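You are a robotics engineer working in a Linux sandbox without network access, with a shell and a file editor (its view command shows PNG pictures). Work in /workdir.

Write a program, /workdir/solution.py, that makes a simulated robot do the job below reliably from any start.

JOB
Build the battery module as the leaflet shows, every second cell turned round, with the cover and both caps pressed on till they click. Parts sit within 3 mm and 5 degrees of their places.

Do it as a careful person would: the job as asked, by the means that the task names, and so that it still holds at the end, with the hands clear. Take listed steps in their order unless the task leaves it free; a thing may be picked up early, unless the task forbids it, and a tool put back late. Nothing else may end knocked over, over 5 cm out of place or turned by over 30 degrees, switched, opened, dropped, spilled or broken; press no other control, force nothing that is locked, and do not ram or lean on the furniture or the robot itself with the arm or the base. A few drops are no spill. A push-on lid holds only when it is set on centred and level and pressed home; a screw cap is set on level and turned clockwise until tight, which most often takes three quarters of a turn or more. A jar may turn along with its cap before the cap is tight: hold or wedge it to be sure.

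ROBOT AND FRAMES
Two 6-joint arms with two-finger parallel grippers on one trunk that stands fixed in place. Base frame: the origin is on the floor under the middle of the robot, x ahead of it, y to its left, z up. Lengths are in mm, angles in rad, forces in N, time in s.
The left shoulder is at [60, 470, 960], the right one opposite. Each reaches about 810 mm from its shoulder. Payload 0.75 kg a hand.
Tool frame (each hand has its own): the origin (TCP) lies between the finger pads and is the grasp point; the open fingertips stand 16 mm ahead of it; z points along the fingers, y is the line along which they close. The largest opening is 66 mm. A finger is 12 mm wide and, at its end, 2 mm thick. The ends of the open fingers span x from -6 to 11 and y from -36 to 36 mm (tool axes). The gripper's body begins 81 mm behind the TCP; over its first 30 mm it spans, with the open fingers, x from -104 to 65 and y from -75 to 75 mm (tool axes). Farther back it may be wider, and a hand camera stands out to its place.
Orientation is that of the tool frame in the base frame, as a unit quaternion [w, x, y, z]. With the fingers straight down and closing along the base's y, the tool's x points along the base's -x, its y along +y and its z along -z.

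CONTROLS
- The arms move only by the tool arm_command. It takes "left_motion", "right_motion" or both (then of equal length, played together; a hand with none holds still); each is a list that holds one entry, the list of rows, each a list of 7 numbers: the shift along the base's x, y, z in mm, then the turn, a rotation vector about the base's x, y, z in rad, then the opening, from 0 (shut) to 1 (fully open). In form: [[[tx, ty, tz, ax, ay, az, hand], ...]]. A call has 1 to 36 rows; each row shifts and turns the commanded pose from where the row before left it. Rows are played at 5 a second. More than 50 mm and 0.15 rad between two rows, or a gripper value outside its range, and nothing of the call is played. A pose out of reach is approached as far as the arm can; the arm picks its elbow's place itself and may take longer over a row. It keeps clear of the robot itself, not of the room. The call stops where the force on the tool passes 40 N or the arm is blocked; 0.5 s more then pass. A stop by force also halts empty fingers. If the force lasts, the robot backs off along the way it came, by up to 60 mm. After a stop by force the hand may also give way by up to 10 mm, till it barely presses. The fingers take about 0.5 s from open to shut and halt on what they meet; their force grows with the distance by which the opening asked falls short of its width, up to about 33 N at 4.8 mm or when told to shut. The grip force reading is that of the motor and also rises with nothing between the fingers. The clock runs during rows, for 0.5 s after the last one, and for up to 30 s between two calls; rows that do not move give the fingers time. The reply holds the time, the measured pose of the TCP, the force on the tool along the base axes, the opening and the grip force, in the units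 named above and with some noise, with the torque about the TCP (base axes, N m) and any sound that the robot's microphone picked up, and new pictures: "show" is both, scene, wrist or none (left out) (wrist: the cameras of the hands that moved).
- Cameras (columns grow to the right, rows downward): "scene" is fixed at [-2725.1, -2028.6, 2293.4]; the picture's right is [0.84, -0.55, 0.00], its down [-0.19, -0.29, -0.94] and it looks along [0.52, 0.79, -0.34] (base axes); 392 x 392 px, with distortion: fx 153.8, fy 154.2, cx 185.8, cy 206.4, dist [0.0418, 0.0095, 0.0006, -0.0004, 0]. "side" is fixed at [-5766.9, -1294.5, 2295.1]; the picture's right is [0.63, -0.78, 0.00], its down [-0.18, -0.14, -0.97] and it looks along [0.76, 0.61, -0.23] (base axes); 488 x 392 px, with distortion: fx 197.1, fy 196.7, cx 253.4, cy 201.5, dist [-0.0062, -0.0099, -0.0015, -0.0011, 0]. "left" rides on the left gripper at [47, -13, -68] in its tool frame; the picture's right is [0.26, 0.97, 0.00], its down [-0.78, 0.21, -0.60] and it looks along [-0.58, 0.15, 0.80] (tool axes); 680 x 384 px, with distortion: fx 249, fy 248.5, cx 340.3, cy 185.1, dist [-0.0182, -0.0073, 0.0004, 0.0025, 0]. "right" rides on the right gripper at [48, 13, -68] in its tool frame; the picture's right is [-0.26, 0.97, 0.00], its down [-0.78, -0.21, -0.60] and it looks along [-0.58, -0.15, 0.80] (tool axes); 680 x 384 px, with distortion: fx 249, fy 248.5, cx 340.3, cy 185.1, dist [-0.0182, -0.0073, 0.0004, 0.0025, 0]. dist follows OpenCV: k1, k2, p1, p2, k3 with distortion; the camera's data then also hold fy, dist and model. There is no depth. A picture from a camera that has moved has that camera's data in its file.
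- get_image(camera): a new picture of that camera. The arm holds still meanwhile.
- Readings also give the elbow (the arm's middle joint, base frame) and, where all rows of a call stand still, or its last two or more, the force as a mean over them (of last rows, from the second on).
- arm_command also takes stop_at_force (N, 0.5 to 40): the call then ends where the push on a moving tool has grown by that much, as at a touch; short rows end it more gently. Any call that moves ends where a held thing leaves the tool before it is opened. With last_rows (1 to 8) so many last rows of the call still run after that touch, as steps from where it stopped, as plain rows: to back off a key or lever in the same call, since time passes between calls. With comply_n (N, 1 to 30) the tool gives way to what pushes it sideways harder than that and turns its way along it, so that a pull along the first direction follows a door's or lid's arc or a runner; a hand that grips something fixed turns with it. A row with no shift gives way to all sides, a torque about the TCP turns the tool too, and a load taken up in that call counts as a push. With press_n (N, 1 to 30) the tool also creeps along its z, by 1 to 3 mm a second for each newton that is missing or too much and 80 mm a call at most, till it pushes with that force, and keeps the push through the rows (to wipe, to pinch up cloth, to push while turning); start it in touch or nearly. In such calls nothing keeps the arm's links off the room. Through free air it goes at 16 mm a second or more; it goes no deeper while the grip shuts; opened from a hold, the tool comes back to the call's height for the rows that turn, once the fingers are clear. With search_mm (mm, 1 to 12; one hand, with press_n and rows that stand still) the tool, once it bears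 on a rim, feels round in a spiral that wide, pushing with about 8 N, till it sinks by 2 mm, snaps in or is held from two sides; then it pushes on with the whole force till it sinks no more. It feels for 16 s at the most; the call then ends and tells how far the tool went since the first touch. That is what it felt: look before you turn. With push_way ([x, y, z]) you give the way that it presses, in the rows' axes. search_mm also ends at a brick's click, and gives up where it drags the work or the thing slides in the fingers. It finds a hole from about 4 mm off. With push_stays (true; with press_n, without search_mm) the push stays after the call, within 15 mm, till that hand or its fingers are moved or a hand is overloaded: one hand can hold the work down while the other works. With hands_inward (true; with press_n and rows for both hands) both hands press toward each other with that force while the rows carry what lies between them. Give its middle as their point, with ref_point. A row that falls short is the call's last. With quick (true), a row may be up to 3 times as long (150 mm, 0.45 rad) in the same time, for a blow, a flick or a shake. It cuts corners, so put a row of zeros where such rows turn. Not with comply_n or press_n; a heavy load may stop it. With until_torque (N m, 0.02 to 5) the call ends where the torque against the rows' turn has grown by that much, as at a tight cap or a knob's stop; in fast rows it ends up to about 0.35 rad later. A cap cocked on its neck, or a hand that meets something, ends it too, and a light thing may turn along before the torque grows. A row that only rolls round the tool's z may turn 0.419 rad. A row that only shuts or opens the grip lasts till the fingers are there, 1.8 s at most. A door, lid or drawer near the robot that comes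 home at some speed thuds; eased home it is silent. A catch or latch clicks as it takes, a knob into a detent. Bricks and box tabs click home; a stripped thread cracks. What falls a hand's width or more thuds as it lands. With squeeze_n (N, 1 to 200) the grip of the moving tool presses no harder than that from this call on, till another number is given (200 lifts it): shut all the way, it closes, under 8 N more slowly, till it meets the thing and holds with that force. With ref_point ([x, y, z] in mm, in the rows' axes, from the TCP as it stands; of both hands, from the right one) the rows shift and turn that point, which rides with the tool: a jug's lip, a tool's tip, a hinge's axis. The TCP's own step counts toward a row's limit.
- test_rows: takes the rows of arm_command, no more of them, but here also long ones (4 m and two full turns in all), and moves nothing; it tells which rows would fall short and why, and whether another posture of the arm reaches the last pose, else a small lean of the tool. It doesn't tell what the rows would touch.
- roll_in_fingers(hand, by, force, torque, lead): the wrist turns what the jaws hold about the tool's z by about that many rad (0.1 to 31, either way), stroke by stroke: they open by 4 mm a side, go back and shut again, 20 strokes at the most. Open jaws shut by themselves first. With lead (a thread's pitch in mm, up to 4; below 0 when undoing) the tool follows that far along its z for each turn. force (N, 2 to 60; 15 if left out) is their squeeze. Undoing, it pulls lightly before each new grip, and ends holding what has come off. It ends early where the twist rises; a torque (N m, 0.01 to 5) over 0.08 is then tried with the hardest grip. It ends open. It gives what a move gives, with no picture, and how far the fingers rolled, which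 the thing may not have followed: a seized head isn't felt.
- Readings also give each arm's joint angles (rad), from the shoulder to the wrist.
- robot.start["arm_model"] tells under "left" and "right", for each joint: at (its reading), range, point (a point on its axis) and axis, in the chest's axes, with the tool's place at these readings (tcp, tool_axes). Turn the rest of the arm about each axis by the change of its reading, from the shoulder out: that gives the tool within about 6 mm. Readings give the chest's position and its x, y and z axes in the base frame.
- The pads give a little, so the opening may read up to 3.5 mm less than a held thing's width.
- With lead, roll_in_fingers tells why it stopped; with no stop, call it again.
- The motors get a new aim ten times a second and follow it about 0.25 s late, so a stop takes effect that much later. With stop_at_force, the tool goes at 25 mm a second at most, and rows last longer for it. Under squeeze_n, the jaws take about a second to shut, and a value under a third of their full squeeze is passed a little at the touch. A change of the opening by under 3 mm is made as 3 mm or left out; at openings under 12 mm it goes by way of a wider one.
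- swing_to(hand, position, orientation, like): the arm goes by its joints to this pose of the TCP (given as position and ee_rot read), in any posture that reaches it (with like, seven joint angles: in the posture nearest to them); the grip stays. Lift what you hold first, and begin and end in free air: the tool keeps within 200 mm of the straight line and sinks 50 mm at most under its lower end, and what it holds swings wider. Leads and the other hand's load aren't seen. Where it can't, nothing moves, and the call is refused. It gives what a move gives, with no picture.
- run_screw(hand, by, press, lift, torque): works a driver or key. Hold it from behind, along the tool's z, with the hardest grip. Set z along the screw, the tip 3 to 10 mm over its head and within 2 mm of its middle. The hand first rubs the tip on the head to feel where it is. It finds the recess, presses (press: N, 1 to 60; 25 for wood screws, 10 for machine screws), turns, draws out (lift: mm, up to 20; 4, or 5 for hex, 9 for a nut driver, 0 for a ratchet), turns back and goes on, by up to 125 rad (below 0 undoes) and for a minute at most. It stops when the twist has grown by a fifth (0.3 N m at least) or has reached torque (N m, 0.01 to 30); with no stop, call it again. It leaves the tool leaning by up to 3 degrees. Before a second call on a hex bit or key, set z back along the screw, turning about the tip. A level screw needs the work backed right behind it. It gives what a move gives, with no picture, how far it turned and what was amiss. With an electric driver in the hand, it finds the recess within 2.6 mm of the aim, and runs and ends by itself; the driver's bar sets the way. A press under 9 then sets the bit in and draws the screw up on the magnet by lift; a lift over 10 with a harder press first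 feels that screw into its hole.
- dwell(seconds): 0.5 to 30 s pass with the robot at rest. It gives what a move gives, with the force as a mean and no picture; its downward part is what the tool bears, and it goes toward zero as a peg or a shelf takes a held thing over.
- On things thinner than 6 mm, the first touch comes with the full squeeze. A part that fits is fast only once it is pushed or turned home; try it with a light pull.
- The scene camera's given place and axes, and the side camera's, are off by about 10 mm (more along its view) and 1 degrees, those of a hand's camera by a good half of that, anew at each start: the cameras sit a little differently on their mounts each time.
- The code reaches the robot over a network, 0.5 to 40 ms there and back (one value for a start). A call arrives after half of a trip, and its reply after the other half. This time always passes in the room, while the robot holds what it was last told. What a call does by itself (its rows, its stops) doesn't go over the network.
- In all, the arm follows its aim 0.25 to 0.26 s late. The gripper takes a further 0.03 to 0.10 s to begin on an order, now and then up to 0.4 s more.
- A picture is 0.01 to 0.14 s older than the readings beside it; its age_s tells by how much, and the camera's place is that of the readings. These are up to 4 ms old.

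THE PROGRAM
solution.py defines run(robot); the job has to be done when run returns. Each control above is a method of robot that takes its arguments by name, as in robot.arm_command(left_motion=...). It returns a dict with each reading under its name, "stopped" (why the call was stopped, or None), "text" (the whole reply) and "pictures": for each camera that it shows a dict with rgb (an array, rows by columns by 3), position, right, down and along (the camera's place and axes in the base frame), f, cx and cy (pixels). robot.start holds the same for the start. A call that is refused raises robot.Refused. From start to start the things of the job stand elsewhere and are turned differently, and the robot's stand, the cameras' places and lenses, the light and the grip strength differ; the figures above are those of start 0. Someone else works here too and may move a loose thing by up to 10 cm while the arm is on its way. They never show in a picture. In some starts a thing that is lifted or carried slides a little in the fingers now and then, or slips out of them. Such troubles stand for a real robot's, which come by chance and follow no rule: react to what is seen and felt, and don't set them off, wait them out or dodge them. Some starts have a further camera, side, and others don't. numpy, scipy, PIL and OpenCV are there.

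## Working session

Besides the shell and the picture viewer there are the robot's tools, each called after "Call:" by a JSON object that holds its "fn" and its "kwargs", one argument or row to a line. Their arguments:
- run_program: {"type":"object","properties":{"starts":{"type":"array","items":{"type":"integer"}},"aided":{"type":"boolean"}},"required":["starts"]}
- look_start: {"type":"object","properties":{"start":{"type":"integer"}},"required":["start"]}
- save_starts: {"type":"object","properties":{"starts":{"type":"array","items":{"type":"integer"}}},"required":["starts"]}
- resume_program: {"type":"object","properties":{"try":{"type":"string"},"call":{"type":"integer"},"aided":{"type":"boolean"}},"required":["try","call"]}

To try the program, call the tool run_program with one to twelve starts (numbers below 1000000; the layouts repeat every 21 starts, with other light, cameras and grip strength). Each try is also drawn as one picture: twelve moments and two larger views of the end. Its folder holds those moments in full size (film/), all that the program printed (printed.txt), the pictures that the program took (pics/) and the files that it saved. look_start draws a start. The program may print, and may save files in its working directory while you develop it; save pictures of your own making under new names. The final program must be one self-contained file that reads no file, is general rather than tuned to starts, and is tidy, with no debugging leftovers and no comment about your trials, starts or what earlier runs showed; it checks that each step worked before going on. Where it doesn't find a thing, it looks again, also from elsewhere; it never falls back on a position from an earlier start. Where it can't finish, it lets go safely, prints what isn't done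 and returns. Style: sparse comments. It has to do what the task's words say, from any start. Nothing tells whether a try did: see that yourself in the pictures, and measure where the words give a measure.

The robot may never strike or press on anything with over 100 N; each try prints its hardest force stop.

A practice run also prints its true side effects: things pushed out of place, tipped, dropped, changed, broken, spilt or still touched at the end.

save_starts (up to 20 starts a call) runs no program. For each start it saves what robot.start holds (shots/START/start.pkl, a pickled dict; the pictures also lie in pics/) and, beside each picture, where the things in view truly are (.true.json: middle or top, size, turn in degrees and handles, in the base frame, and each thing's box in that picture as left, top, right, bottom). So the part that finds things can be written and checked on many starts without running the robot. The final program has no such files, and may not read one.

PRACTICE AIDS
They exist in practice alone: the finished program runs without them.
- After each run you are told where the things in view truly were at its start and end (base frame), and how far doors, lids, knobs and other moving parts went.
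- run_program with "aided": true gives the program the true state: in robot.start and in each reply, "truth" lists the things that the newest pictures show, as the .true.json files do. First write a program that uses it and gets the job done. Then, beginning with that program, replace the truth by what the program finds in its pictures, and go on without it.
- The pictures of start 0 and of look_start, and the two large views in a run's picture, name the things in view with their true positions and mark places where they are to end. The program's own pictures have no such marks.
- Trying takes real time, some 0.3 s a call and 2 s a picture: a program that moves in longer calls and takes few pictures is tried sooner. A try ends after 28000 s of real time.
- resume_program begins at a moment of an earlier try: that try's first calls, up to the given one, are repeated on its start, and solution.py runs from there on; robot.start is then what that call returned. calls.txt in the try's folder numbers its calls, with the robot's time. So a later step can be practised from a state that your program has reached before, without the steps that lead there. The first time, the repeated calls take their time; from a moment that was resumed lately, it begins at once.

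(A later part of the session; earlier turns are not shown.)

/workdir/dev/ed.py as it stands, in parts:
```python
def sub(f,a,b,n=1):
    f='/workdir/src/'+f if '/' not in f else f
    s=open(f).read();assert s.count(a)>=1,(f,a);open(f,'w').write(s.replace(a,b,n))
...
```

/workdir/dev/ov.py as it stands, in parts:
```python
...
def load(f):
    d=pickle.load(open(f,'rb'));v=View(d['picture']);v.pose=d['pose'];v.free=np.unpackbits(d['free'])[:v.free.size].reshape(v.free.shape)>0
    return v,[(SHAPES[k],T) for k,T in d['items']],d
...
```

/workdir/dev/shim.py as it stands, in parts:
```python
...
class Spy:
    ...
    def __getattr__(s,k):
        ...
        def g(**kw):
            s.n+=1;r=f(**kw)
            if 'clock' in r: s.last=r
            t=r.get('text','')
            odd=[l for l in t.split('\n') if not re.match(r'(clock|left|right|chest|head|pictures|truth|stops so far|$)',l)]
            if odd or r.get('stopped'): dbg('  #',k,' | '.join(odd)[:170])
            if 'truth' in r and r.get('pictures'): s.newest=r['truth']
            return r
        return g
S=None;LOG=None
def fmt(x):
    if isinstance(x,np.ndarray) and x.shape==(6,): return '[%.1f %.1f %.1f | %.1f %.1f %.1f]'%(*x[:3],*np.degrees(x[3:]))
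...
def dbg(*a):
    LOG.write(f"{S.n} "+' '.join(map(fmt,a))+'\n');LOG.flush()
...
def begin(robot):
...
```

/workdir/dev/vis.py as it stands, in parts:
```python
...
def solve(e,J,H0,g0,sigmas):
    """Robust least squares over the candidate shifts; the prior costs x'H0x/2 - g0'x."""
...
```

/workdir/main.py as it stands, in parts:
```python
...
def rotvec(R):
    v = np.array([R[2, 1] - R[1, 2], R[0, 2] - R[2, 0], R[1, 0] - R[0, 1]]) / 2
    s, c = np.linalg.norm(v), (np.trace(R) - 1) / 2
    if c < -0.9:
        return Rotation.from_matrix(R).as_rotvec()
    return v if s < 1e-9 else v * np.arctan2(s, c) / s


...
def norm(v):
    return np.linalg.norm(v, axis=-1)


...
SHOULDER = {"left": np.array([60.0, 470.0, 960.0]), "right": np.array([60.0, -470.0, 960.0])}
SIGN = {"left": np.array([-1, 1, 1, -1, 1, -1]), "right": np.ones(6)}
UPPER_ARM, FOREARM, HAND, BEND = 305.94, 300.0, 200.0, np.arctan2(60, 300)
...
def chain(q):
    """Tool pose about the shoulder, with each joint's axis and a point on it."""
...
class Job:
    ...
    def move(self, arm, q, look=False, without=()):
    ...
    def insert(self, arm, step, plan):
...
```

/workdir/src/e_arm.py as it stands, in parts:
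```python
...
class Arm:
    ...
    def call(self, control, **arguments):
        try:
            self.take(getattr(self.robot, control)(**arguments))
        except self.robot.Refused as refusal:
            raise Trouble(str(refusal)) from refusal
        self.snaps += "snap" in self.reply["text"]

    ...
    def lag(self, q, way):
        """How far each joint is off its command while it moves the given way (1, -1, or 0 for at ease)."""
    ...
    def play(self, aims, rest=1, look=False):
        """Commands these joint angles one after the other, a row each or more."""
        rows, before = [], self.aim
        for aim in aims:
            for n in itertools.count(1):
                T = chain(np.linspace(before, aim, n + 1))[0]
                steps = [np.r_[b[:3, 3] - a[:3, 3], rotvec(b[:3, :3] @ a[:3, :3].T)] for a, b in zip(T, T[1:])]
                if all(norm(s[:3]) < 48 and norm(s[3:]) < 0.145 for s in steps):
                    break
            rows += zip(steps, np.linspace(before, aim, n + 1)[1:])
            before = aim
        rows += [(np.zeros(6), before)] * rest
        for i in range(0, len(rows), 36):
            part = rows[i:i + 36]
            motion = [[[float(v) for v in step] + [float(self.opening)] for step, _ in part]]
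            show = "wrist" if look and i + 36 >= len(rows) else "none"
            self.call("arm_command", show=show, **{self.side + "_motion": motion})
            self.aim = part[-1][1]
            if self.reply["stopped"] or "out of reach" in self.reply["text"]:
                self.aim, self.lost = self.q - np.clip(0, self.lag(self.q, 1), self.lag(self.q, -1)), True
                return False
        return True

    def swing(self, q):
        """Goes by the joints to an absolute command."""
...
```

```bash
cd /workdir && cat > /tmp/tau2.py <<'E'
import sys,pickle
sys.path.insert(0,'/workdir');sys.path.insert(0,'/workdir/dev')
from main import *
from scipy.optimize import least_squares
np.set_printoptions(precision=3,suppress=True,linewidth=200)
def Jac(q):
    T,axes,points=chain(q)
    return np.vstack([np.cross(axes,T[:3,3]-points).T*1e-3,axes.T]),T,points
def model(p,q,s):
    J,T,P=Jac(q)
    re,rw,rt=(np.hypot(*v[:2])*1e-3 for v in (P[2],P[3],T[:3,3]))
    f=np.array([0,p[0]+p[1]*(1.1*rw+.7*rt),p[2]+p[3]*((rw-re)*1.1+.7*(rt-re)),0,p[4],0])
    return np.linalg.solve(J@J.T+np.diag([p[5]**2]*3+[p[5]**2]*3),J@(f*s))[:3]
for r in ('012_start14','012_start2','012_start7'):
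  try: D=pickle.load(open(f'runs/{r}/D.pkl','rb'))
  except Exception as e: print(r,e);continue
  for sd in ('left','right'):
    d=[(q,np.array([0,1,-1,0,1,0])*(1 if tag=='out' else -1),F) for side,tag,ok,q,aim,F,T,st in D if side==sd and ok and tag in('in','out')]
    res=lambda p:np.concatenate([model(p,q,s)-F for q,s,F in d])
    o=least_squares(res,[1,2,1,1,.2,.03],loss='soft_l1',f_scale=.7)
    print(r,sd,len(d),o.x,np.median(np.abs(o.fun)),'max F',max(norm(F) for _,_,F in d), 'stops',sum(not x[2] for x in D if x[0]==sd))
print(o.fun.reshape(-1,3).round(1).T)
E
python3 /tmp/tau2.py
```

```text
012_start14 left 38 [ 2.754 -1.255 -4.596 -3.283  4.116 -0.047] 0.9627597886345393 max F 37.051955413985915 stops 0
012_start14 right 38 [-50.402  -0.142  45.502   0.816 -48.002  -0.039] 1.0507792351678917 max F 33.116643851694874 stops 0
012_start2 left 38 [-53.545  -1.688  51.716  -1.93  -52.622  -0.039] 1.111620496155306 max F 33.95663263634955 stops 0
012_start2 right 38 [-42.556   0.297  33.397   6.238 -39.609   0.042] 0.9914165543556239 max F 36.548004049468965 stops 0
012_start7 left 38 [-12.601  -1.611  10.285  -1.541 -11.865  -0.044] 0.9373207607910103 max F 35.6364167671218 stops 0
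012_start7 right 38 [ 34.731  -1.524 -34.827  -5.467  35.907   0.05 ] 0.994398321244705 max F 36.80858731328873 stops 0
[[ -1.8  -1.8  -1.9  -9.9  -1.6  -1.5 -18.3  -0.7  -0.7  -0.6  -0.4  -3.3  -3.1  -2.6  -2.3  -1.2  -1.4  -1.4  -1.3  -0.4  -1.2  -1.   -0.9  -0.3  -0.7  -0.7  -0.4  -0.5   0.7  -2.4  -3.4   1.
   -3.   -0.9  -2.8  -1.9  -2.   -2. ]
 [ -0.3   0.3   0.4   3.3   0.6   0.5   5.1   0.4  -0.1   1.   -0.5   0.6   0.5  -0.1   1.    0.4   0.4  -0.2   0.   -0.5   0.7   0.5   0.2   1.   -0.2   0.2   0.2   0.7   0.6   0.6   1.    0.5
    0.7   0.1   0.5   1.5   1.2   0.6]
 [  1.2   1.4   0.6  -3.4   0.8   1.3  -6.1   1.    1.2   1.    1.5   0.1   0.4   0.5   0.4   0.7   0.8   0.8   0.9   1.4   1.    1.8   1.2   1.6   1.5   1.2   1.5   1.    1.1   1.1   1.2   1.7
    1.2   1.4   1.3   1.5   1.    1.3]]
```

```bash
cd /workdir && for s in 21 22 23 24 25 26; do echo "## $s"; grep -v "40 N\|TROUBLE stopped" runs/028_start$s/log.txt | head -14 | cut -c1-150; done
```

```text
## 21
22 lacking [] [array([778.1, -87.5, 740. ])]
22 == cell 1 t=88 cpu=8
22 pick cell 1 right (450.5 -61.2 740.0) cost 3.5 0 0 8 30 True tilt 50 28.00
28 at pick [0.4 0.1 -1.1 | -0.1 0.2 0.2]
29 width 27.70 [0.4 -0.2 -1.0 | 0.0 0.2 0.1]
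30 grip 0.89 493 [-0.2 0.7 0.4 | 0.3 -0.1 -0.2] 27.70
30 == cell 1 t=120 cpu=10
30 place cell 1 (320.0 -200.0 740.0) cost 5.4 0 False
32 TROUBLE out of reach
32 == cell 1 t=132 cpu=11
32 place cell 1 (320.0 -200.0 740.0) cost 5.4 0 False
35 == above t=138 cpu=12
35 grip 0.89 493 [-0.4 0.2 0.0 | 0.1 0.3 -0.0] 27.70
37 set down [3.3 0.2 0.8 | -0.1 -0.5 0.0]
## 22
22 lacking [] [array([830., -90., 740.])]
22 == cell 1 t=87 cpu=7
22 pick cell 1 right (448.0 -59.3 740.0) cost 2.4 0 0 8 30 True tilt 50 28.00
30 at pick [-0.0 -0.2 -0.4 | 0.0 -0.1 0.2]
31 width 27.70 [-0.0 -0.3 -0.2 | -0.1 -0.2 0.3]
32 grip 0.68 263 [1.6 0.9 0.5 | 0.8 -0.4 0.2] 27.70
32 == cell 1 t=118 cpu=11
32 place cell 1 (554.6 -48.2 753.0) cost 1.3 14 True
34 == above t=133 cpu=12
34 grip 0.73 253 [-0.2 -0.0 -0.0 | -0.0 0.1 -0.0] 27.70
42 gate 95 (0.0 0.0) False [2.8 -0.8 101.7 | -0.7 -0.8 0.3] [5.6 -4.2 92.8 | -2.1 -1.1 0.5] (-4.9 -7.3 -6.8)
43 grip 0.73 257 [-0.1 -0.0 -0.0 | -0.0 0.1 0.0] 27.70
49 gate 95 (0.0 0.0) False [-3.4 0.3 88.2 | -0.3 1.1 -0.3] [2.4 -0.1 93.5 | -0.7 -0.2 0.2] (12.0 16.7 -7.1)
50 grip 0.70 263 [-0.1 -0.0 0.0 | -0.0 -0.0 0.0] 27.70
## 23
22 lacking [] [array([713.69, -15.  , 740.  ]), array([ 933.39, -430.  ,  740.  ])]
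22 == cell 1 t=87 cpu=7
22 pick cell 1 left (492.9 346.8 740.0) cost 1.2 0 0 8 30 True tilt 25 28.00
27 at pick [0.4 0.3 -0.5 | 0.1 -0.1 -0.0]
28 width 27.90 [0.2 0.2 -0.4 | 0.1 -0.1 -0.0]
29 grip 0.97 442 [0.2 -0.6 0.7 | -0.3 -0.3 0.2] 27.90
29 == cell 1 t=112 cpu=10
29 place cell 1 (453.0 49.2 753.0) cost 1.1 14 True
30 == above t=119 cpu=10
30 grip 0.93 449 [0.0 0.1 0.1 | 0.0 -0.0 -0.0] 27.90
38 gate 95 (0.0 0.0) False [1.1 0.6 95.6 | 0.2 -0.8 -0.3] [1.5 0.2 89.5 | 0.4 -0.8 -0.4] (0.8 -1.2 -5.9)
46 gate 56 (0.0 0.0) True [0.7 -0.4 59.2 | -0.0 -0.6 -0.3] [-0.2 0.5 49.4 | 0.6 -0.3 -0.4] (-1.5 1.3 -7.6)
51 gate 18 (0.0 0.0) True [1.1 0.2 21.1 | 0.1 -0.2 0.0] [0.5 0.7 15.3 | 0.5 0.2 0.1] (0.3 -1.2 -5.4)
52 grip 0.93 447 [-0.5 0.1 -0.1 | 0.1 0.3 -0.0] 27.90
## 24
22 lacking [] [array([810. , -32.5, 740. ])]
22 == cell 1 t=87 cpu=7
22 pick cell 1 left (438.5 240.5 740.0) cost 5.3 0 0 8 30 False tilt 0 28.00
27 at pick [-0.4 0.4 0.5 | 0.0 -0.1 -0.1]
28 width 27.70 [-0.5 0.4 0.5 | 0.0 -0.0 -0.1]
29 grip 0.97 520 [-0.3 -0.3 0.6 | -0.2 0.3 -0.1] 27.70
29 == cell 1 t=115 cpu=15
29 place cell 1 (295.0 50.0 740.0) cost 5.3 0 False
31 == above t=126 cpu=16
31 grip 0.97 515 [0.1 0.1 0.1 | 0.1 -0.0 0.1] 27.70
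33 set down [1.4 -2.1 1.2 | -0.4 -0.3 0.0]
35 == cell 1 t=134 cpu=16
35 pick cell 1 right (296.4 47.9 740.0) cost 2.3 0 0 8 30 True tilt 50 28.00
43 TROUBLE out of reach
## 25
22 lacking [] [array([720.,  -5., 740.])]
22 == cell 1 t=87 cpu=8
22 pick cell 1 right (349.4 -70.8 740.0) cost 1.8 0 0 8 30 True tilt 40 28.00
27 at pick [-0.7 -0.3 -0.2 | -0.1 0.2 0.2]
28 width 27.60 [-0.7 -0.3 -0.3 | -0.1 0.1 0.1]
29 grip 0.73 330 [2.6 0.1 0.4 | 0.1 -1.0 -0.1] 27.60
29 == cell 1 t=114 cpu=11
29 place cell 1 (505.5 -48.4 753.0) cost 1.1 14 True
31 == above t=126 cpu=11
31 grip 0.70 303 [-0.3 0.1 0.0 | 0.1 0.2 0.0] 27.60
39 gate 95 (0.0 0.0) False [2.6 -1.5 99.7 | 0.2 -0.7 0.6] [6.2 -5.7 91.7 | -1.3 -1.1 0.9] (-7.7 -11.0 -9.4)
40 grip 0.74 323 [-0.3 0.0 0.1 | 0.0 0.1 -0.1] 27.60
48 gate 95 (0.0 0.0) False [2.4 0.7 99.0 | 0.4 -0.9 0.4] [3.1 -3.0 88.5 | -0.9 -0.7 0.5] (-6.1 -10.0 -9.1)
52 gate 56 (0.0 0.0) True [0.8 -0.3 58.3 | -0.2 -0.4 0.0] [1.3 -4.2 49.0 | -1.3 -0.2 -0.1] (4.3 6.3 -5.3)
## 26
22 lacking [] [array([674.92,  35.  , 740.  ])]
22 == cell 1 t=88 cpu=9
22 pick cell 1 right (415.7 -42.6 740.0) cost 3.2 0 0 8 30 True tilt 55 28.00
27 at pick [-1.5 0.2 -0.9 | -0.0 0.4 0.1]
28 width 27.80 [-1.6 0.1 -0.9 | -0.0 0.5 0.1]
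29 grip 0.74 221 [0.3 -0.5 0.4 | -0.1 0.5 -0.3] 27.80
29 == cell 1 t=119 cpu=12
29 place cell 1 (345.0 -225.0 740.0) cost 5.5 0 False
31 == above t=132 cpu=13
31 grip 0.56 156 [0.1 -0.2 -0.1 | -0.1 -0.1 0.0] 27.80
35 set down [7.1 -7.4 2.5 | -1.3 -1.6 -1.2]
37 == cell 1 t=143 cpu=13
37 pick cell 1 right (337.9 -217.6 740.0) cost 2.5 0 0 8 30 True tilt 55 28.00
43 at pick [-0.6 1.0 -0.6 | 0.2 0.3 0.2]
```

```bash
cd /workdir && python3 - <<'E'
import sys
sys.path.insert(0,'dev')
from ed import *
help(sub)
E
cat dev/ed.py dev/build.py; ls runs/028_start22/ck | head -5; ls runs/028_start23/ck | head -4;  ls runs/028_start25/ck | head -4
```

```text
Help on function sub in module ed:

sub(f, a, b, n=1)

def sub(f,a,b,n=1):
    f='/workdir/src/'+f if '/' not in f else f
    s=open(f).read();assert s.count(a)>=1,(f,a);open(f,'w').write(s.replace(a,b,n))
def between(f,a,b,new):
    f='/workdir/src/'+f if '/' not in f else f
    s=open(f).read();i=s.index(a);j=s.index(b,i+1) if b else len(s);open(f,'w').write(s[:i]+new+s[j:])
import glob
src='\n\n'.join(open(f).read() for f in sorted(glob.glob('/workdir/src/*.py')))
open('/workdir/main.py','w').write(src)
0022_87.3.pkl
0032_118.2.pkl
0034_132.8.pkl
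0051_159.0.pkl
0054_163.0.pkl
0022_87.0.pkl
0029_112.2.pkl
0030_118.9.pkl
0058_164.1.pkl
0022_86.9.pkl
0029_113.8.pkl
0031_126.2.pkl
0059_171.7.pkl
```

```bash
cd /workdir && python3 - <<'E'
import sys
sys.path.insert(0,'dev')
from ed import *
sub('dev/shim.py',"""            if 'truth' in r and r.get('pictures')""","""            with open('trace.pkl','ab') as fh: pickle.dump((s.n,k,kw,{a:b for a,b in r.items() if a not in('pictures','truth')},TRACE.pop('aims',None)),fh)
            if 'truth' in r and r.get('pictures')""")
sub('dev/shim.py',"S=None;LOG=None\n","S=None;LOG=None;TRACE={}\nmain.TRACE=TRACE\n")
sub('e_arm.py',"""            self.call("arm_command",""","""            TRACE["aims"] = self.side, self.weight, self.learnt.copy(), self.q, self.aim, np.array([a for _, a in part])  # DBG
            self.call("arm_command",""")
E
python3 dev/build.py
cat > solution.py <<'E'
import sys
sys.path.insert(0,'/workdir/dev')
from shim import *
def tri(k,p): return 2/np.pi*np.arcsin(np.sin(2*np.pi*k/p))
def run(robot):
    job,S,resumed=begin(robot)
    a=next(a for a in job.arms if a.held);b=next(x for x in job.arms if x is not a)
    for a,n in ((a,66),(b,44)):
        s=np.sign(SHOULDER[a.side][1]);a.learnt[:]=0
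        def Q(q2,pitch):
            u=(q2-BEND)/2;q1=pitch-u-BEND;return np.array([s*.15,q1,q2,0,np.pi-.5-q1-q2,0])
        for q2,pitch in ((1.7,1.0),(1.05,1.15),(.65,1.2)):
            q=Q(q2,pitch)
            for t in range(4):
                try: job.move(a,q);break
                except Trouble as e: dbg('T',str(e)[:50])
            dbg('posture',a.side,a.q,q)
            mid=q-a.lag(q,0)
            for k in range(n):
                aim=mid+np.array([.015*tri(k,26),.06*tri(k,44),.028*tri(k,30),.03*tri(k,24),.02*tri(k,20),.025*tri(k,18)])
                if not a.play([aim],1):
                    dbg('stop',k)
                    a.swing(a.q)
E
```

```text
(no output)
```

Call:
{"fn": "resume_program", "kwargs": {
  "try": "028_start22",
  "call": 34,
  "aided": true
}}

```text
start 22: the program ran to its end; ended at 500 s after 363 calls; force stops 19, the hardest at 40 N; side effects: pm cell1 is still touched; picture: runs/029_start22/film.png
truly, at the start (base frame, mm): slim prismatic cell middle [448.0, -62.0, 795.0], turned 31.0 degrees; slim prismatic cell middle [513.0, 94.0, 795.0], turned 57.0 degrees; slim prismatic cell middle [610.0, 181.0, 795.0], turned 83.0 degrees; slim prismatic cell middle [394.0, 146.0, 795.0], turned -175.0 degrees; cell separator middle [480.0, -228.0, 792.0], turned -93.0 degrees; push-on link middle [727.0, -321.0, 748.0], turned 35.0 degrees; cell separator middle [477.0, -288.0, 792.0], turned -93.0 degrees; push-on link middle [567.0, -427.0, 748.0], turned 78.0 degrees; cell separator middle [474.0, -348.0, 792.0], turned -93.0 degrees; push-on link middle [632.0, -469.0, 748.0], turned 59.0 degrees; module cover middle [698.0, -186.0, 765.0], turned 82.0 degrees; black terminal cap middle [644.0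, 350.0, 751.0], turned 110.0 degrees; red terminal cap middle [589.0, 379.0, 751.0], turned 125.0 degrees; separator stand middle [477.0, -288.0, 755.0], turned -93.0 degrees; module case middle [555.0, -100.0, 798.0], turned -90.0 degrees
truly, at the end (base frame, mm): slim prismatic cell middle [681.0, -568.0, 947.0], turned -100.0 degrees; slim prismatic cell middle [513.0, 94.0, 795.0], turned 57.0 degrees; slim prismatic cell middle [610.0, 181.0, 795.0], turned 83.0 degrees; slim prismatic cell middle [394.0, 146.0, 795.0], turned -175.0 degrees; cell separator middle [480.0, -228.0, 792.0], turned -93.0 degrees; cell separator middle [477.0, -288.0, 792.0], turned -93.0 degrees; push-on link middle [567.0, -427.0, 748.0], turned 78.0 degrees; cell separator middle [474.0, -348.0, 792.0], turned -93.0 degrees; module cover middle [698.0, -186.0, 765.0], turned 82.0 degrees; black terminal cap middle [644.0, 350.0, 751.0], turned 110.0 degrees; separator stand middle [477.0, -288.0, 755.0], turned -93.0 degrees
```

```bash
cd /workdir && cat >> dev/data.py <<'E'
def trace(run):
    import pickle
    out=[]
    with open(f'/workdir/runs/{run}/trace.pkl','rb') as f:
        while True:
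            try: out.append(pickle.load(f))
            except EOFError: return out
def qread(r,side):
    from main import SIGN,frame,Rotation,chain,SHOULDER,rotvec
    import numpy as np
    q=np.array(r[side+'_joint angles'])[[0,1,3,4,5,6]]*SIGN[side]
    w,x,y,z=r[side+'_ee_rot'];R=Rotation.from_quat([x,y,z,w]).as_matrix();T,axes,points=chain(q)
    J=np.vstack([np.cross(axes,T[:3,3]-points).T/160,axes.T]);e=np.r_[(np.array(r[side+'_position'])-SHOULDER[side]-T[:3,3])/160,rotvec(R@T[:3,:3].T)]
    return q+np.linalg.solve(J.T@J+np.eye(6),J.T@e)
E
grep -v "40 N" runs/029_start22/log.txt | cut -c1-150 | tr '\n' ';' | head -c 1500; echo; cat > /tmp/a.py <<'E'
import sys
sys.path.insert(0,'/workdir');sys.path.insert(0,'/workdir/dev')
from main import *
from data import *
np.set_printoptions(precision=1,suppress=True,linewidth=200)
T=trace('029_start22');prev=None
for n,k,kw,r,A in T[int(sys.argv[1]):int(sys.argv[2])]:
    if A is None: print(n,k);continue
    side=A[0];q=qread(r,side);aim=A[5][-1]
    print(n,'dq',((q-A[3])*1e3)[[1,2,4]],'q-aim',((q-aim)*1e3)[[1,2,4]],'F',np.array(r[side+'_wrist_force']),'STOP' if r['stopped'] else '')
E
python3 /tmp/a.py 0 50
```

```text
35 T stopped in row 7 (right hand): the force on the to;38 T stopped in row 4 (right hand): the force on the to;41 T stopped in row 10 (right hand): the force on the t;44 T stopped in row 4 (right hand): the force on the to;44 posture right [0.8 0.7 1.0 | -51.3 56.8 56.4] [-0.1 0.1 1.7 | 0.0 51.0 0.0];113 posture right [-0.1 0.5 1.0 | 0.0 60.9 0.2] [-0.1 0.5 1.1 | 0.0 61.0 0.0];181 posture right [-0.2 0.8 0.6 | -0.1 69.3 0.0] [-0.1 0.8 0.7 | 0.0 69.6 0.0];203 stop 21;207 stop 24;209 stop 25;213 stop 28;216 stop 30;218 stop 31;220 stop 32;222 stop 33;224 stop 34;226 stop 35;228 stop 36;230 stop 37;232 stop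 38;235 stop 40;237 stop 41;263 posture left [0.1 0.0 1.7 | 0.2 50.9 -0.3] [0.1 0.1 1.7 | 0.0 51.0 0.0];308 posture left [0.2 0.5 1.1 | 0.1 60.7 0.2] [0.1 0.5 1.1 | 0.0 61.0 0.0];353 posture left [0.2 0.8 0.7 | 0.0 69.5 0.1] [0.1 0.8 0.7 | 0.0 69.6 0.0];
35 dq [ -1.8 -14.3  20.6] q-aim [ 714.4 -682.9   99.8] F [-13.4 -15.6  -5.3] STOP
36 dq [ -1.1 -57.6  35.4] q-aim [52.3  0.5  4.8] F [10.5 14.8 -4. ] 
37 swing_to
38 dq [-0.5  6.6  9.1] q-aim [ 713.  -733.2  144.3] F [-11.  -12.4  -5.9] STOP
39 dq [-0.3 -2.6 -5.9] q-aim [40.4 12.6 -0.4] F [-5.9 -7.2 -9.7] 
40 swing_to
41 dq [ -1.3  67.4 -33.2] q-aim [ 711.2 -669.5  107.5] F [-12.9 -14.9  -5.5] STOP
42 dq [ -1.1 -69.3  37.6] q-aim [ 52.  -15.8  10.7] F [13.1 13.8 -3.6] 
43 swing_to
44 dq [ -0.7  57.8 -28.6] q-aim [ 709.1 -668.5  113.4] F [-12.7 -14.   -6.2] STOP
45 dq [-663.   672.2  -74.5] q-aim [46.1  3.7 38.9] F [16.3 -2.2 -1.3] 
46 dq [-0.5  0.5  0.7] q-aim [40.1  0.5 35.6] F [13.8 -2.3 -3.6] 
47 dq [-0.1  6.6 -0.2] q-aim [34.5  3.3 31.4] F [12.6 -1.3 -1.8] 
48 dq [-0.5  3.4  3.2] q-aim [28.5  3.  30.6] F [ 8.8 -2.1 -2.9] 
49 dq [0.3 1.5 8.9] q-aim [23.4  0.8 35.5] F [ 6.3 -2.3 -2.6] 
50 dq [-0.2  7.5 -0. ] q-aim [17.7  4.5 31.5] F [ 5.7 -2.3 -0.5] 
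51 dq [ 0.8  2.4 -0.2] q-aim [13.   3.2 35.2] F [-0.7  1.2 -3.2] 
52 dq [-0.5  2.7 -2.9] q-aim [ 7.   2.1 36.3] F [ 2.4 -0.7  0. ] 
53 dq [ 4.5  1.5 -2.4] q-aim [ 6.1  3.6 37.9] F [-5.6  0.5 -2.9] 
54 dq [ 3.1 -0.4 -1. ] q-aim [ 3.7  7.  40.9] F [-4.6  1.5 -1.4] 
55 dq [ 8.4  0.4 -2. ] q-aim [ 6.7 11.1 42.9] F [-11.9   3.3  -5.8] 
56 dq [ 5.9 -3.8 -2.3] q-aim [ 7.2 11.  44.6] F [-13.2   2.8  -6.7] 
57 dq [  0.   -0.2 -14.3] q-aim [12.6 14.6 34.3] F [-7.1  1.9 -4.7] 
58 dq [-0.3 -8.3  1.9] q-aim [17.8 10.  40.2] F [-5.7  1.1 -6.7] 
59 dq [-0.2 -3.7  0.2] q-aim [23.  10.1 44.4] F [-7.3  2.3 -8.4] 
60 dq [-0.4 -2.1 -4.8] q-aim [28.  11.7 43.6] F [-4.8  0.9 -9.3] 
61 dq [ 0.7 -6.7  0.5] q-aim [34.1  8.7 40.2] F [ -3.5   0.9 -10.9] 
62 dq [-0.4  0.2 -0.7] q-aim [39.2 12.6 35.5] F [  0.1   0.1 -12.3] 
63 dq [-0.8 -4.1  5. ] q-aim [43.9 12.3 36.5] F [ 3.2 -0.7 -9.9] 
64 dq [-0.5 -6.2  9.5] q-aim [48.8  9.9 42. ] F [  2.6  -0.2 -12.9] 
65 dq [-6.8 -1.4  0.7] q-aim [47.5 12.2 38.7] F [  5.4   0.1 -11.3] 
66 dq [-3.6 -6.2  2.8] q-aim [49.4  9.7 37.5] F [  3.3  -1.7 -13.2] 
67 dq [-6.  -2.9  2.8] q-aim [48.8 10.5 36.3] F [  3.5  -1.2 -13.1] 
68 dq [-4.1 -3.1  7.1] q-aim [50.1  7.4 39.4] F [  4.3  -2.3 -12.5] 
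69 dq [-3.8 -0.1  3.7] q-aim [51.8  3.6 39.1] F [  6.9  -1.6 -11. ] 
70 dq [-7.6 -0.   0.1] q-aim [49.6 -0.2 35.2] F [14.2 -2.  -5.1] 
71 dq [-9.3  3.5 -0.4] q-aim [45.8 -0.4 38.8] F [16.5 -4.6 -2.2] 
72 dq [-4.5  4.3 -3.5] q-aim [46.7  0.2 39.3] F [12.  -2.3 -5. ] 
73 dq [-5.6  2.2 -2. ] q-aim [46.6 -1.4 41.4] F [17.  -2.7 -1.9] 
74 dq [-4.6  2.1 -1.7] q-aim [47.5 -3.  43.7] F [17.6 -4.  -1. ] 
75 dq [-5.2  6.8 -5.3] q-aim [47.7  0.  42.4] F [17.  -2.8 -1.6] 
76 dq [-5.5  4.1 -4.8] q-aim [47.7  0.4 41.6] F [16.5 -4.1 -0.9] 
77 dq [-4.9  0.9 -1.2] q-aim [48.2 -2.4 44.5] F [16.4 -3.9 -1.2] 
78 dq [-4.8  2.  -3. ] q-aim [48.9 -4.2 45.5] F [15.4 -2.8 -2.4] 
79 dq [-0.9  8.5 -8.8] q-aim [42.5  0.5 40.7] F [15.9 -3.  -0.8] 
80 dq [-0.7  3.  -4.6] q-aim [36.3 -0.2 40.1] F [10.2 -2.4 -4.2] 
81 dq [ 0.4  4.3 -0.5] q-aim [31.3  0.4 35.7] F [11.4 -1.3 -0.8] 
82 dq [-0.1  8.7 -0.5] q-aim [25.7  5.3 31.2] F [10.3 -1.9 -0.1] 
83 dq [-0.5  1.6  3.5] q-aim [19.8  6.9 30.7] F [ 3.   0.3 -4. ] 
84 dq [-0.3  0.3  9.2] q-aim [14.  10.9 35.9] F [-4.1  1.  -6.6] 
```

```bash
cd /workdir && cat > /tmp/b.py <<'E'
import sys
sys.path.insert(0,'/workdir');sys.path.insert(0,'/workdir/dev')
from main import *
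from data import *
np.set_printoptions(precision=1,suppress=True,linewidth=200)
T=trace('029_start22')
class A0(Arm):
    def __init__(s,side,w): s.side=side;s.errors=np.zeros(18);s.weight=w;s.learnt=np.zeros((2,6))
for lo,hi in ((46,110),(114,179),(182,260),(264,307),(309,352),(354,400)):
    R=[(qread(r,A[0]),A,r) for n,k,kw,r,A in T if lo<=n<=hi and A is not None and not r['stopped'] and len(A[5])<=3]
    q=np.array([x[0] for x in R]);dq=(q-np.array([x[1][3] for x in R]))*1e3;e=(q-np.array([x[1][5][-1] for x in R]))*1e3
    a=A0(R[0][1][0],R[0][1][1]);qm=np.median(q,0)
    print(a.side,a.weight,'q',qm[[1,2,4]].round(2))
    print('  fwd',np.array([np.median(e[dq[:,j]>2,j]) for j in range(6)]),'model',a.lag(qm,1)*1e3)
    print('  bwd',np.array([np.median(e[dq[:,j]<-2,j]) for j in range(6)]),'model',a.lag(qm,-1)*1e3)
    F=np.array([x[2][a.side+'_wrist_force'] for x in R]);Fr=F[:,0]*np.cos(qm[0])+F[:,1]*np.sin(qm[0])
    s=np.tanh(dq/2)[:,[1,2,4]];X=np.c_[s,np.ones(len(s))]
    c=np.linalg.lstsq(X,np.c_[Fr,F[:,2]],rcond=None)[0];print('  Fr',c[:,0],'Fz',c[:,1],'range',Fr.min().round(),Fr.max().round(),F[:,2].min(),F[:,2].max())
E
python3 /tmp/b.py; python3 /tmp/a.py 160 206
```

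```text
right 5.0 q [0.1 1.7 0.9]
  fwd [-7.2  4.2  0.5 35.  35.9  1. ] model [-3.  12.8  8.6 -6.2  8.7 -3. ]
  bwd [-3.9 48.5 11.  38.7 40.8  7.2] model [ 3.  48.3 21.6 -0.2 14.7  3. ]
  Fr [-9.4  6.8  0.6  1.4] Fz [ 0.9  3.9 -1.3 -5.9] range -14.0 18.0 -13.2 0.0
right 5.0 q [0.5 1.1 1.1]
  fwd [-1.6 17.4  6.8 -2.7  4.9 -3.4] model [-3.  15.4  8.8 -3.1  9.4 -3. ]
  bwd [ 1.9 71.  12.   0.4  6.7  1.4] model [ 3.  61.4 21.8  2.9 15.4  3. ]
  Fr [-17.9   5.1  -2.3   2.9] Fz [-0.7  2.7 -1.2 -5.1] range -22.0 28.0 -12.9 1.2
right 5.0 q [0.8 0.6 1.2]
  fwd [-1.9 18.1 12.5 -0.3  9.2 -4.1] model [-3.  16.3  8.7 -3.3  8.8 -3. ]
  bwd [3.  nan 4.3 0.2 4.1 1.9] model [ 3.  66.3 21.7  2.7 14.8  3. ]
  Fr [-22.7   3.3  -2.6   6.9] Fz [-0.1  1.9 -0.8 -5.8] range -30.0 44.0 -13.3 0.7
left 0.0 q [0.1 1.7 0.9]
  fwd [-1.4 -1.3  8.3 -1.2 -4.8  1.6] model [-3.  4.  0. -3. -4. -3.]
  bwd [ 1.1 30.9 15.3  0.8 -2.3  3.3] model [ 3.  39.1 13.   3.   2.   3. ]
  Fr [-6.7  5.5 -0.5  1.5] Fz [ 1.3  4.3 -0.9 -0.3] range -11.0 15.0 -7.6 4.8
left 0.0 q [0.5 1.1 1.1]
  fwd [-0.7  3.6 11.4 -1.1 -5.2 -0.9] model [-3.  4.  0. -3. -4. -3.]
  bwd [ 2.6 40.7 16.6  1.4 -7.2  6.2] model [ 3.  49.7 13.   3.   2.   3. ]
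  Fr [-11.9   5.6  -1.9   1.9] Fz [-0.   2.9 -1.4 -0.3] range -18.0 23.0 -7.3 5.2
left 0.0 q [0.8 0.7 1.2]
  fwd [-1.2  6.7 23.1  0.2 -7.7  0.1] model [-3.  4.  0. -3. -4. -3.]
  bwd [  1.3  38.7  20.4   4.1 -11.1   4.8] model [ 3.  53.5 13.   3.   2.   3. ]
  Fr [-20.2  -2.5  -4.   -0.6] Fz [-1.3  0.4 -2.7 -0.8] range -26.0 30.0 -7.5 6.0
195 dq [ -0.4 -10.1   2.8] q-aim [39.3 -0.1 12.8] F [13.  -1.5  0. ] 
196 dq [-0.3  5.  -6.3] q-aim [44.4  8.6 10.6] F [ 3.1  0.3 -5.2] 
197 dq [-0.4 -9.5 -0.1] q-aim [49.5  2.9 14.4] F [11.  -2.3 -3.8] 
198 dq [-1.   0.9 -1.1] q-aim [54.   7.6  9.3] F [ 5.6 -1.1 -5.8] 
199 dq [-0.2 -8.5  9.4] q-aim [59.2  2.8 14.7] F [ -9.    2.5 -12.2] 
200 dq [-0.2 -2.2 -0.1] q-aim [64.5  4.3 10.6] F [18.  -2.5 -5.3] 
201 dq [-0.7 -0.7  0.9] q-aim [69.3  7.3  7.5] F [33.3 -3.8  0. ] 
202 dq [-1.8 -4.3  9.8] q-aim [73.   6.8 13.3] F [  1.6   0.  -11.9] 
203 dq [ 1.   9.2 -5.9] q-aim [79.4 19.7  3.5] F [ 9.1 -1.5  0.8] STOP
204 swing_to
205 dq [-0.1 -1.1  1.3] q-aim [83.6 11.4  2.4] F [28.6 -5.3 -5.2] 
206 dq [-0.5 -0.7  6.1] q-aim [88.6 10.7  4.5] F [21.8 -4.2 -9.4] 
207 dq [-0.3 10.7 -2.1] q-aim [93.8 17.7 -1.5] F [ 9.4 -2.3  0.4] STOP
208 swing_to
209 dq [ 0.1  6.7 10.5] q-aim [98.6 16.   5.5] F [ 9.1 -1.2  1.6] STOP
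210 swing_to
211 dq [-0.1 -1.8 -3.3] q-aim [103.8  10.4   6.3] F [39.2 -6.5 -6.6] 
212 dq [-1.9  1.7 -0.8] q-aim [107.4   8.3   9.6] F [44.1 -5.8 -5.2] 
213 dq [ 1.3 10.2 -9.2] q-aim [114.1  14.8   4.4] F [ 7.1 -0.3 -1.1] STOP
214 swing_to
215 dq [-0.7 -9.8  4.4] q-aim [117.6  -8.3  15.7] F [38.6 -5.8 -8.6] 
216 dq [ 0.4 10.2 -8.2] q-aim [123.5  -1.9  11.5] F [-1.1  0.5 -4.2] STOP
217 swing_to
218 dq [  0.2  26.2 -19.2] q-aim [129.1   1.8   6.8] F [ 8.9 -0.4  1.3] STOP
219 swing_to
220 dq [-0.6 15.7 -6.9] q-aim [134.1   1.4   7.5] F [-2.3  1.4 -4.1] STOP
221 swing_to
222 dq [  0.6  19.2 -12. ] q-aim [140.3   8.7   3.2] F [ 8.8 -1.6  0.5] STOP
223 swing_to
224 dq [ 1.2 24.6 -5.2] q-aim [135.5  18.7   4.6] F [-18.8   3.4  -7.5] STOP
225 swing_to
226 dq [-0.6 17.2 -7.3] q-aim [129.   30.5  -3.4] F [10.5 -1.1  0.3] STOP
227 swing_to
228 dq [ -0.8 -10.   24.4] q-aim [122.5  13.2  15.2] F [-29.1   5.  -11. ] STOP
229 swing_to
230 dq [ 0.8 13.1 -7.4] q-aim [117.9  17.8   2.1] F [10.6 -1.8  0.8] STOP
231 swing_to
232 dq [ 0.2 11.9 -2.9] q-aim [111.8  25.   -5.9] F [11.2 -1.4 -0.1] STOP
233 swing_to
234 dq [ -0.3 -12.9  12. ] q-aim [105.3  16.    1.8] F [ 22.   -2.8 -13.3] 
235 dq [ 0.1  8.9 -2.4] q-aim [99.9 28.7 -4.5] F [10.  -0.6  0.8] STOP
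236 swing_to
237 dq [-0.2  8.9 -1.6] q-aim [ 94.   39.7 -11.3] F [10.5 -2.4  0.2] STOP
238 swing_to
239 dq [ -2.  -34.7  21.5] q-aim [87.   3.4  8.8] F [  7.7  -0.3 -11.9] 
240 dq [ -0.9 -10.3   8.7] q-aim [80.6 -3.2 13.5] F [  4.6   0.2 -11.3] 
numpy/_core/fromnumeric.py:3860: RuntimeWarning: Mean of empty slice.
  return _methods._mean(a, axis=axis, dtype=dtype,
numpy/_core/_methods.py:144: RuntimeWarning: invalid value encountered in scalar divide
  ret = ret.dtype.type(ret / rcount)
```

```bash
cd /workdir && cat > solution.py <<'E'
import sys
sys.path.insert(0,'/workdir/dev')
from shim import *
def run(robot):
    job,S,resumed=begin(robot)
    a=next(a for a in job.arms if a.held);b=next(x for x in job.arms if x is not a)
    for a in (a,b):
        s=np.sign(SHOULDER[a.side][1]);a.learnt[:]=0
        def Q(q2,pitch,tilt):
            u=(q2-BEND)/2;q1=pitch-u-BEND;return np.array([s*.15,q1,q2,0,np.pi-tilt-q1-q2,0])
        if a.held: a.play([a.aim+np.array([0,-.5,.5,0,0,0])],2)
        for P in ((1.9,1.,.3),(1.5,1.1,.5),(1.1,1.15,.5),(1.1,1.15,1.),(1.1,1.3,1.),(1.1,1.45,1.3),(.8,1.45,1.3)):
            q=Q(*P)
            for t in range(3):
                a.swing(q)
                if not a.lost: break
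            a.play([],3);q0=a.q.copy();mid=a.aim.copy();L=[]
            mid[2]=a.q[2]-a.lag(a.q,-.8)[2]
            for k in range(1,15):
                ok=a.play([mid-np.eye(6)[1]*.008*k],2);L.append(((a.q-a.aim)[1]*1e3,(a.q-q0)[1]*1e3))
                if not ok or L[-1][1]<-20: break
            up=L[-3:];L=[];q0=a.q.copy()
            if not ok: a.swing(a.q);mid=a.aim.copy()
            mid[1]=a.q[1]-.025
            for k in range(1,8):
                ok2=a.play([mid+np.eye(6)[1]*.008*k],2);L.append(((a.q-a.aim)[1]*1e3,(a.q-q0)[1]*1e3))
                if not ok2 or L[-1][1]>12: break
            T,_,p=chain(a.q)
            dbg('R',a.side,a.weight,P,'r',np.array([np.hypot(*v[:2]) for v in (p[2],p[3],T[:3,3])]),'up',ok,np.array(up),'down',np.array(L[-1]))
E
```

```text
(no output)
```

Call:
{"fn": "resume_program", "kwargs": {
  "try": "028_start22",
  "call": 34,
  "aided": true
}}

```text
start 22: the program ran to its end; ended at 362 s after 202 calls; force stops 2, the hardest at 52 N; side effects: none; picture: runs/030_start22/film.png
truly, at the start (base frame, mm): slim prismatic cell middle [448.0, -62.0, 795.0], turned 31.0 degrees; slim prismatic cell middle [513.0, 94.0, 795.0], turned 57.0 degrees; slim prismatic cell middle [610.0, 181.0, 795.0], turned 83.0 degrees; slim prismatic cell middle [394.0, 146.0, 795.0], turned -175.0 degrees; cell separator middle [480.0, -228.0, 792.0], turned -93.0 degrees; push-on link middle [727.0, -321.0, 748.0], turned 35.0 degrees; cell separator middle [477.0, -288.0, 792.0], turned -93.0 degrees; push-on link middle [567.0, -427.0, 748.0], turned 78.0 degrees; cell separator middle [474.0, -348.0, 792.0], turned -93.0 degrees; push-on link middle [632.0, -469.0, 748.0], turned 59.0 degrees; module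 cover middle [698.0, -186.0, 765.0], turned 82.0 degrees; black terminal cap middle [644.0, 350.0, 751.0], turned 110.0 degrees; red terminal cap middle [589.0, 379.0, 751.0], turned 125.0 degrees; separator stand middle [477.0, -288.0, 755.0], turned -93.0 degrees; module case middle [555.0, -100.0, 798.0], turned -90.0 degrees
truly, at the end (base frame, mm): slim prismatic cell middle [561.0, -145.0, 837.0], turned -96.0 degrees; slim prismatic cell middle [513.0, 94.0, 795.0], turned 57.0 degrees; slim prismatic cell middle [610.0, 181.0, 795.0], turned 83.0 degrees; slim prismatic cell middle [394.0, 146.0, 795.0], turned -175.0 degrees; cell separator middle [480.0, -228.0, 792.0], turned -93.0 degrees; cell separator middle [477.0, -288.0, 792.0], turned -93.0 degrees; push-on link middle [567.0, -427.0, 748.0], turned 78.0 degrees; cell separator middle [474.0, -348.0, 792.0], turned -93.0 degrees; module cover middle [698.0, -186.0, 765.0], turned 82.0 degrees; red terminal cap middle [589.0, 379.0, 751.0], turned 125.0 degrees
```

```bash
cd /workdir && cut -c1-170 runs/030_start22/log.txt
```

```text
35   # arm_command stopped in row 3 (right hand): the force on the tool passed its limit at 50 N (the readings are from after the stop); the commanded pose is now the mea
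36   # swing_to stopped (right hand): the force on the tool passed its limit at 52 N (the readings are from after the stop); the commanded pose is now the measured one
47 R right 5.00 1.90 1.00 0.30 r (47.4 337.2 400.8) up True (34.1 -6.5 33.7 -14.9 35.4 -21.2) down (-0.3 22.7)
62 R right 5.00 1.50 1.10 0.50 r (122.6 420.3 527.9) up True (46.0 -6.0 44.5 -15.4 44.1 -23.8) down (2.3 17.3)
78 R right 5.00 1.10 1.15 0.50 r (189.3 489.2 594.5) up True (57.0 -3.3 52.6 -15.7 54.4 -21.9) down (8.8 23.8)
92 R right 5.00 1.10 1.15 1.00 r (188.5 488.3 665.3) up True (53.2 -6.2 52.9 -14.6 52.5 -22.9) down (10.0 17.0)
107 R right 5.00 1.10 1.30 1.00 r (220.3 518.6 696.4) up True (53.2 -11.7 53.8 -19.2 57.0 -24.0) down (5.1 12.1)
122 R right 5.00 1.10 1.45 1.30 r (249.5 540.0 737.2) up True (57.7 -5.8 60.9 -10.6 58.6 -20.9) down (5.0 12.0)
137 R right 5.00 0.80 1.45 1.30 r (274.4 572.7 769.6) up True (65.0 -2.8 57.8 -18.0 60.8 -23.1) down (14.3 21.3)
151 R left 0.00 1.90 1.00 0.30 r (36.9 327.2 390.8) up True (32.5 -8.0 33.8 -14.7 29.2 -27.3) down (3.5 18.5)
165 R left 0.00 1.50 1.10 0.50 r (126.5 422.9 523.0) up True (43.6 -3.6 42.2 -13.0 38.4 -24.8) down (4.1 19.1)
179 R left 0.00 1.10 1.15 0.50 r (190.2 490.2 589.2) up True (48.3 -2.9 47.7 -11.6 45.8 -21.5) down (10.2 17.2)
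193 R left 0.00 1.10 1.15 1.00 r (189.7 489.6 661.2) up True (50.3 -7.8 47.5 -18.6 47.9 -26.2) down (6.8 13.8)
207 R left 0.00 1.10 1.30 1.00 r (224.2 520.9 692.2) up True (52.7 -3.8 55.8 -8.6 51.0 -21.4) down (8.5 15.5)
221 R left 0.00 1.10 1.45 1.30 r (252.6 539.8 733.8) up True (49.8 -8.9 51.4 -15.2 50.3 -24.4) down (9.4 16.4)
236 R left 0.00 0.80 1.45 1.30 r (275.7 572.2 766.0) up True (54.4 -14.4 58.0 -18.8 58.4 -26.4) down (11.5 18.5)
```

```bash
cd /workdir && python3 - <<'E'
s=open('solution.py').read()
s=s.replace("for a in (a,b):","for a in (a,):").replace("if a.held: a.play([a.aim+np.array([0,-.5,.5,0,0,0])],2)","job.move(a,Q(1.9,1.,.3))")
s=s.replace("'down',np.array(L[-1]))","'down',np.array(L[-1]),a.width)")
open('solution.py','w').write(s)
E
```

```text
(no output)
```

Call:
{"fn": "resume_program", "kwargs": {
  "try": "028_start22",
  "call": 32,
  "aided": true
}}

```text
start 22: the program ran to its end; ended at 251 s after 112 calls; force stops 3, the hardest at 40 N; side effects: pm cell1 is still touched; pm cell1 does not stay where it was left; picture: runs/031_start22/film.png
truly, at the start (base frame, mm): slim prismatic cell middle [448.0, -62.0, 795.0], turned 31.0 degrees; slim prismatic cell middle [513.0, 94.0, 795.0], turned 57.0 degrees; slim prismatic cell middle [610.0, 181.0, 795.0], turned 83.0 degrees; slim prismatic cell middle [394.0, 146.0, 795.0], turned -175.0 degrees; cell separator middle [480.0, -228.0, 792.0], turned -93.0 degrees; push-on link middle [727.0, -321.0, 748.0], turned 35.0 degrees; cell separator middle [477.0, -288.0, 792.0], turned -93.0 degrees; push-on link middle [567.0, -427.0, 748.0], turned 78.0 degrees; cell separator middle [474.0, -348.0, 792.0], turned -93.0 degrees; push-on link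 middle [632.0, -469.0, 748.0], turned 59.0 degrees; module cover middle [698.0, -186.0, 765.0], turned 82.0 degrees; black terminal cap middle [644.0, 350.0, 751.0], turned 110.0 degrees; red terminal cap middle [589.0, 379.0, 751.0], turned 125.0 degrees; separator stand middle [477.0, -288.0, 755.0], turned -93.0 degrees; module case middle [555.0, -100.0, 798.0], turned -90.0 degrees
truly, at the end (base frame, mm): slim prismatic cell middle [845.0, -589.0, 959.0], turned -99.0 degrees; slim prismatic cell middle [513.0, 94.0, 795.0], turned 57.0 degrees; slim prismatic cell middle [610.0, 181.0, 795.0], turned 83.0 degrees; slim prismatic cell middle [394.0, 146.0, 795.0], turned -175.0 degrees; cell separator middle [480.0, -228.0, 792.0], turned -93.0 degrees; cell separator middle [477.0, -288.0, 792.0], turned -93.0 degrees; push-on link middle [567.0, -427.0, 748.0], turned 78.0 degrees; cell separator middle [474.0, -348.0, 792.0], turned -93.0 degrees; module cover middle [698.0, -186.0, 765.0], turned 82.0 degrees; black terminal cap middle [644.0, 350.0, 751.0], turned 110.0 degrees
```

```bash
cd /workdir && cut -c1-170 runs/031_start22/log.txt
```

```text
45 R right 5.00 1.90 1.00 0.30 r (42.4 332.3 395.7) up True (46.8 -8.7 45.7 -17.7 43.8 -27.7) down (7.3 14.3) 27.70
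60 R right 5.00 1.50 1.10 0.50 r (124.6 421.5 524.9) up True (62.0 -4.7 57.0 -17.7 59.3 -23.4) down (11.1 18.1) 27.70
75 R right 5.00 1.10 1.15 0.50 r (189.4 489.4 592.5) up True (71.4 -5.2 64.7 -19.9 71.9 -20.7) down (16.7 15.7) 27.70
90 R right 5.00 1.10 1.15 1.00 r (190.5 490.5 665.0) up True (71.3 -11.7 78.3 -12.8 78.2 -20.8) down (17.3 16.3) 27.70
105   # arm_command stopped in row 3 (right hand): the force on the tool passed its limit at 40 N (the readings are from after the stop); the commanded pose is now the me
109 R right 5.00 1.10 1.30 1.00 r (227.2 524.1 698.6) up False (103.5 -5.0 110.5 -6.1 17.3 -6.3) down (18.2 16.5) 27.70
124   # arm_command stopped in row 3 (right hand): the force on the tool passed its limit at 40 N (the readings are from after the stop); the commanded pose is now the me
127 R right 5.00 1.10 1.45 1.30 r (254.6 542.3 738.0) up False (105.9 -4.3 112.9 -5.3 18.1 -5.7) down (21.1 12.1) 27.70
141   # arm_command stopped in row 3 (right hand): the force on the tool passed its limit at 40 N (the readings are from after the stop); the commanded pose is now the me
144 R right 5.00 0.80 1.45 1.30 r (278.0 574.4 769.3) up False (100.3 -3.9 107.7 -4.5 18.6 -4.2) down (27.5 18.0) 27.70
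```

```bash
cd /workdir
cat dev/t_plan.py | head -50; cat > /tmp/lay.py <<'E'
import sys,pickle,glob,json
sys.path.insert(0,'/workdir');sys.path.insert(0,'/workdir/dev')
from main import *
E
ls shots | tr '\n' ' '; cat dev/lay.py | head -30
```

```text
from data import *
from lay import layout
import glob,re
def full_layout(s):
    L={(t['name'],tuple(t['centre'])):t for t in layout(s) if t['name'] in KIND}
    for f in glob.glob(f'/workdir/runs/009_start{s}/log.pkl'):
        for h,r in pickle.load(open(f,'rb'))[1]:
            for t in r['truth']:
                if t['name'] in KIND: L[(t['name'],tuple(t['centre']))]=t
    return [tpose(t) for t in L.values()]
class FakeArm(Arm):
    def __init__(s,side):
        s.side=side;s.errors=np.zeros(18);s.held=None;s.q=s.joints(frame((310,np.sign(SHOULDER[side][1])*500,1030),tool_down(0)))
def fake_world(s):
    W=World([FakeArm(h) for h in SHOULDER])
    for k,T in full_layout(s): W.add(Thing(k,T))
    c=W.all('case')[0].pose[:3,3];g=W.grid
    W.mat=np.where((g[...,0]>c[0]-325)&(g[...,1]<560)&(g[...,1]>-700),2.,-2);W.mat[(g[...,0]>c[0]+200)&(np.abs(g[...,1]-c[1])<210)&(g[...,0]<990)]=-2;W.chart()
    return W
Held=namedtuple('Held','kind shape pose')
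if __name__=='__main__':
  for s in map(int,sys.argv[1:]):
    W=fake_world(s);out=[];t0=time.time()
    for step in leaflet_steps():
        o=''
        for rep in range(4):
            things=[t for t in W.all(step.kind) if t.loose]
            if not things: o='none';break
            P=Planner(W,step).picks(things,lambda a,t:0);G=grasps(step.kind);ok=False
            for n,p in enumerate(P[:12]):
                g=G.pose[p.grasp];a=p.arm;qa=a.joints(shifted(p.thing.pose@planar(0,0,0,p.tweak.skew)@g,10*UP));qb=a.joints(within_reach(a,shifted(p.goal@g,({'cell':112,'separator':95}.get(step.kind,25) if p.final else 15)*UP)))
                if route(W,a,qa,qb,Held(step.kind,None,inv(g)),G.width[p.grasp],[p.thing]) is not None: ok=True;break
            if not ok: o+=f'FAIL{len(P)}';W.remove(things[0]);break
            o+=f"{a.side[0]}{np.degrees(np.arccos(-g[2,2])):.0f}{'f' if g[2,0]>1e-3 else ''}{'*'*n}{'~%.0f'%np.degrees(p.tweak.skew) if p.tweak.skew else ''}"+('' if p.final else '>')
            W.remove(p.thing)
            if p.final: o+=f'/{p.cost:.0f}';break
            W.add(Thing(step.kind,p.goal))
        W.add(Thing(step.kind,step.place(W),loose=False));out.append(o)
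    print(s,W.all('case')[0].pose[:2,3].astype(int),' '.join(out),f'{time.time()-t0:.0f}s',flush=True)
0 1 10 11 12 13 14 15 16 17 18 19 2 20 3 4 5 6 7 8 9 import glob,json,numpy as np
def layout(s):
    T={}
    for f in sorted(glob.glob(f'/workdir/shots/{s}/**/*.true.json',recursive=True)):
        for t in json.load(open(f))['things']: T[(t['name'],tuple(t['centre']))]=t
    return list(T.values())
if __name__=='__main__':
    for s in range(21):
        L=layout(s)
        if not L: continue
        g=lambda n:' '.join(f"({t['centre'][0]:.0f},{t['centre'][1]:.0f})" for t in L if n in t['name'])
        print(s,'case',g('case'),'cells',g('prism'),'links',g('link'),'cov',g('cover'),'st',g('stand'),'caps',g('cap'))
    print({t['name'] for s in range(20) for t in layout(s)})
```

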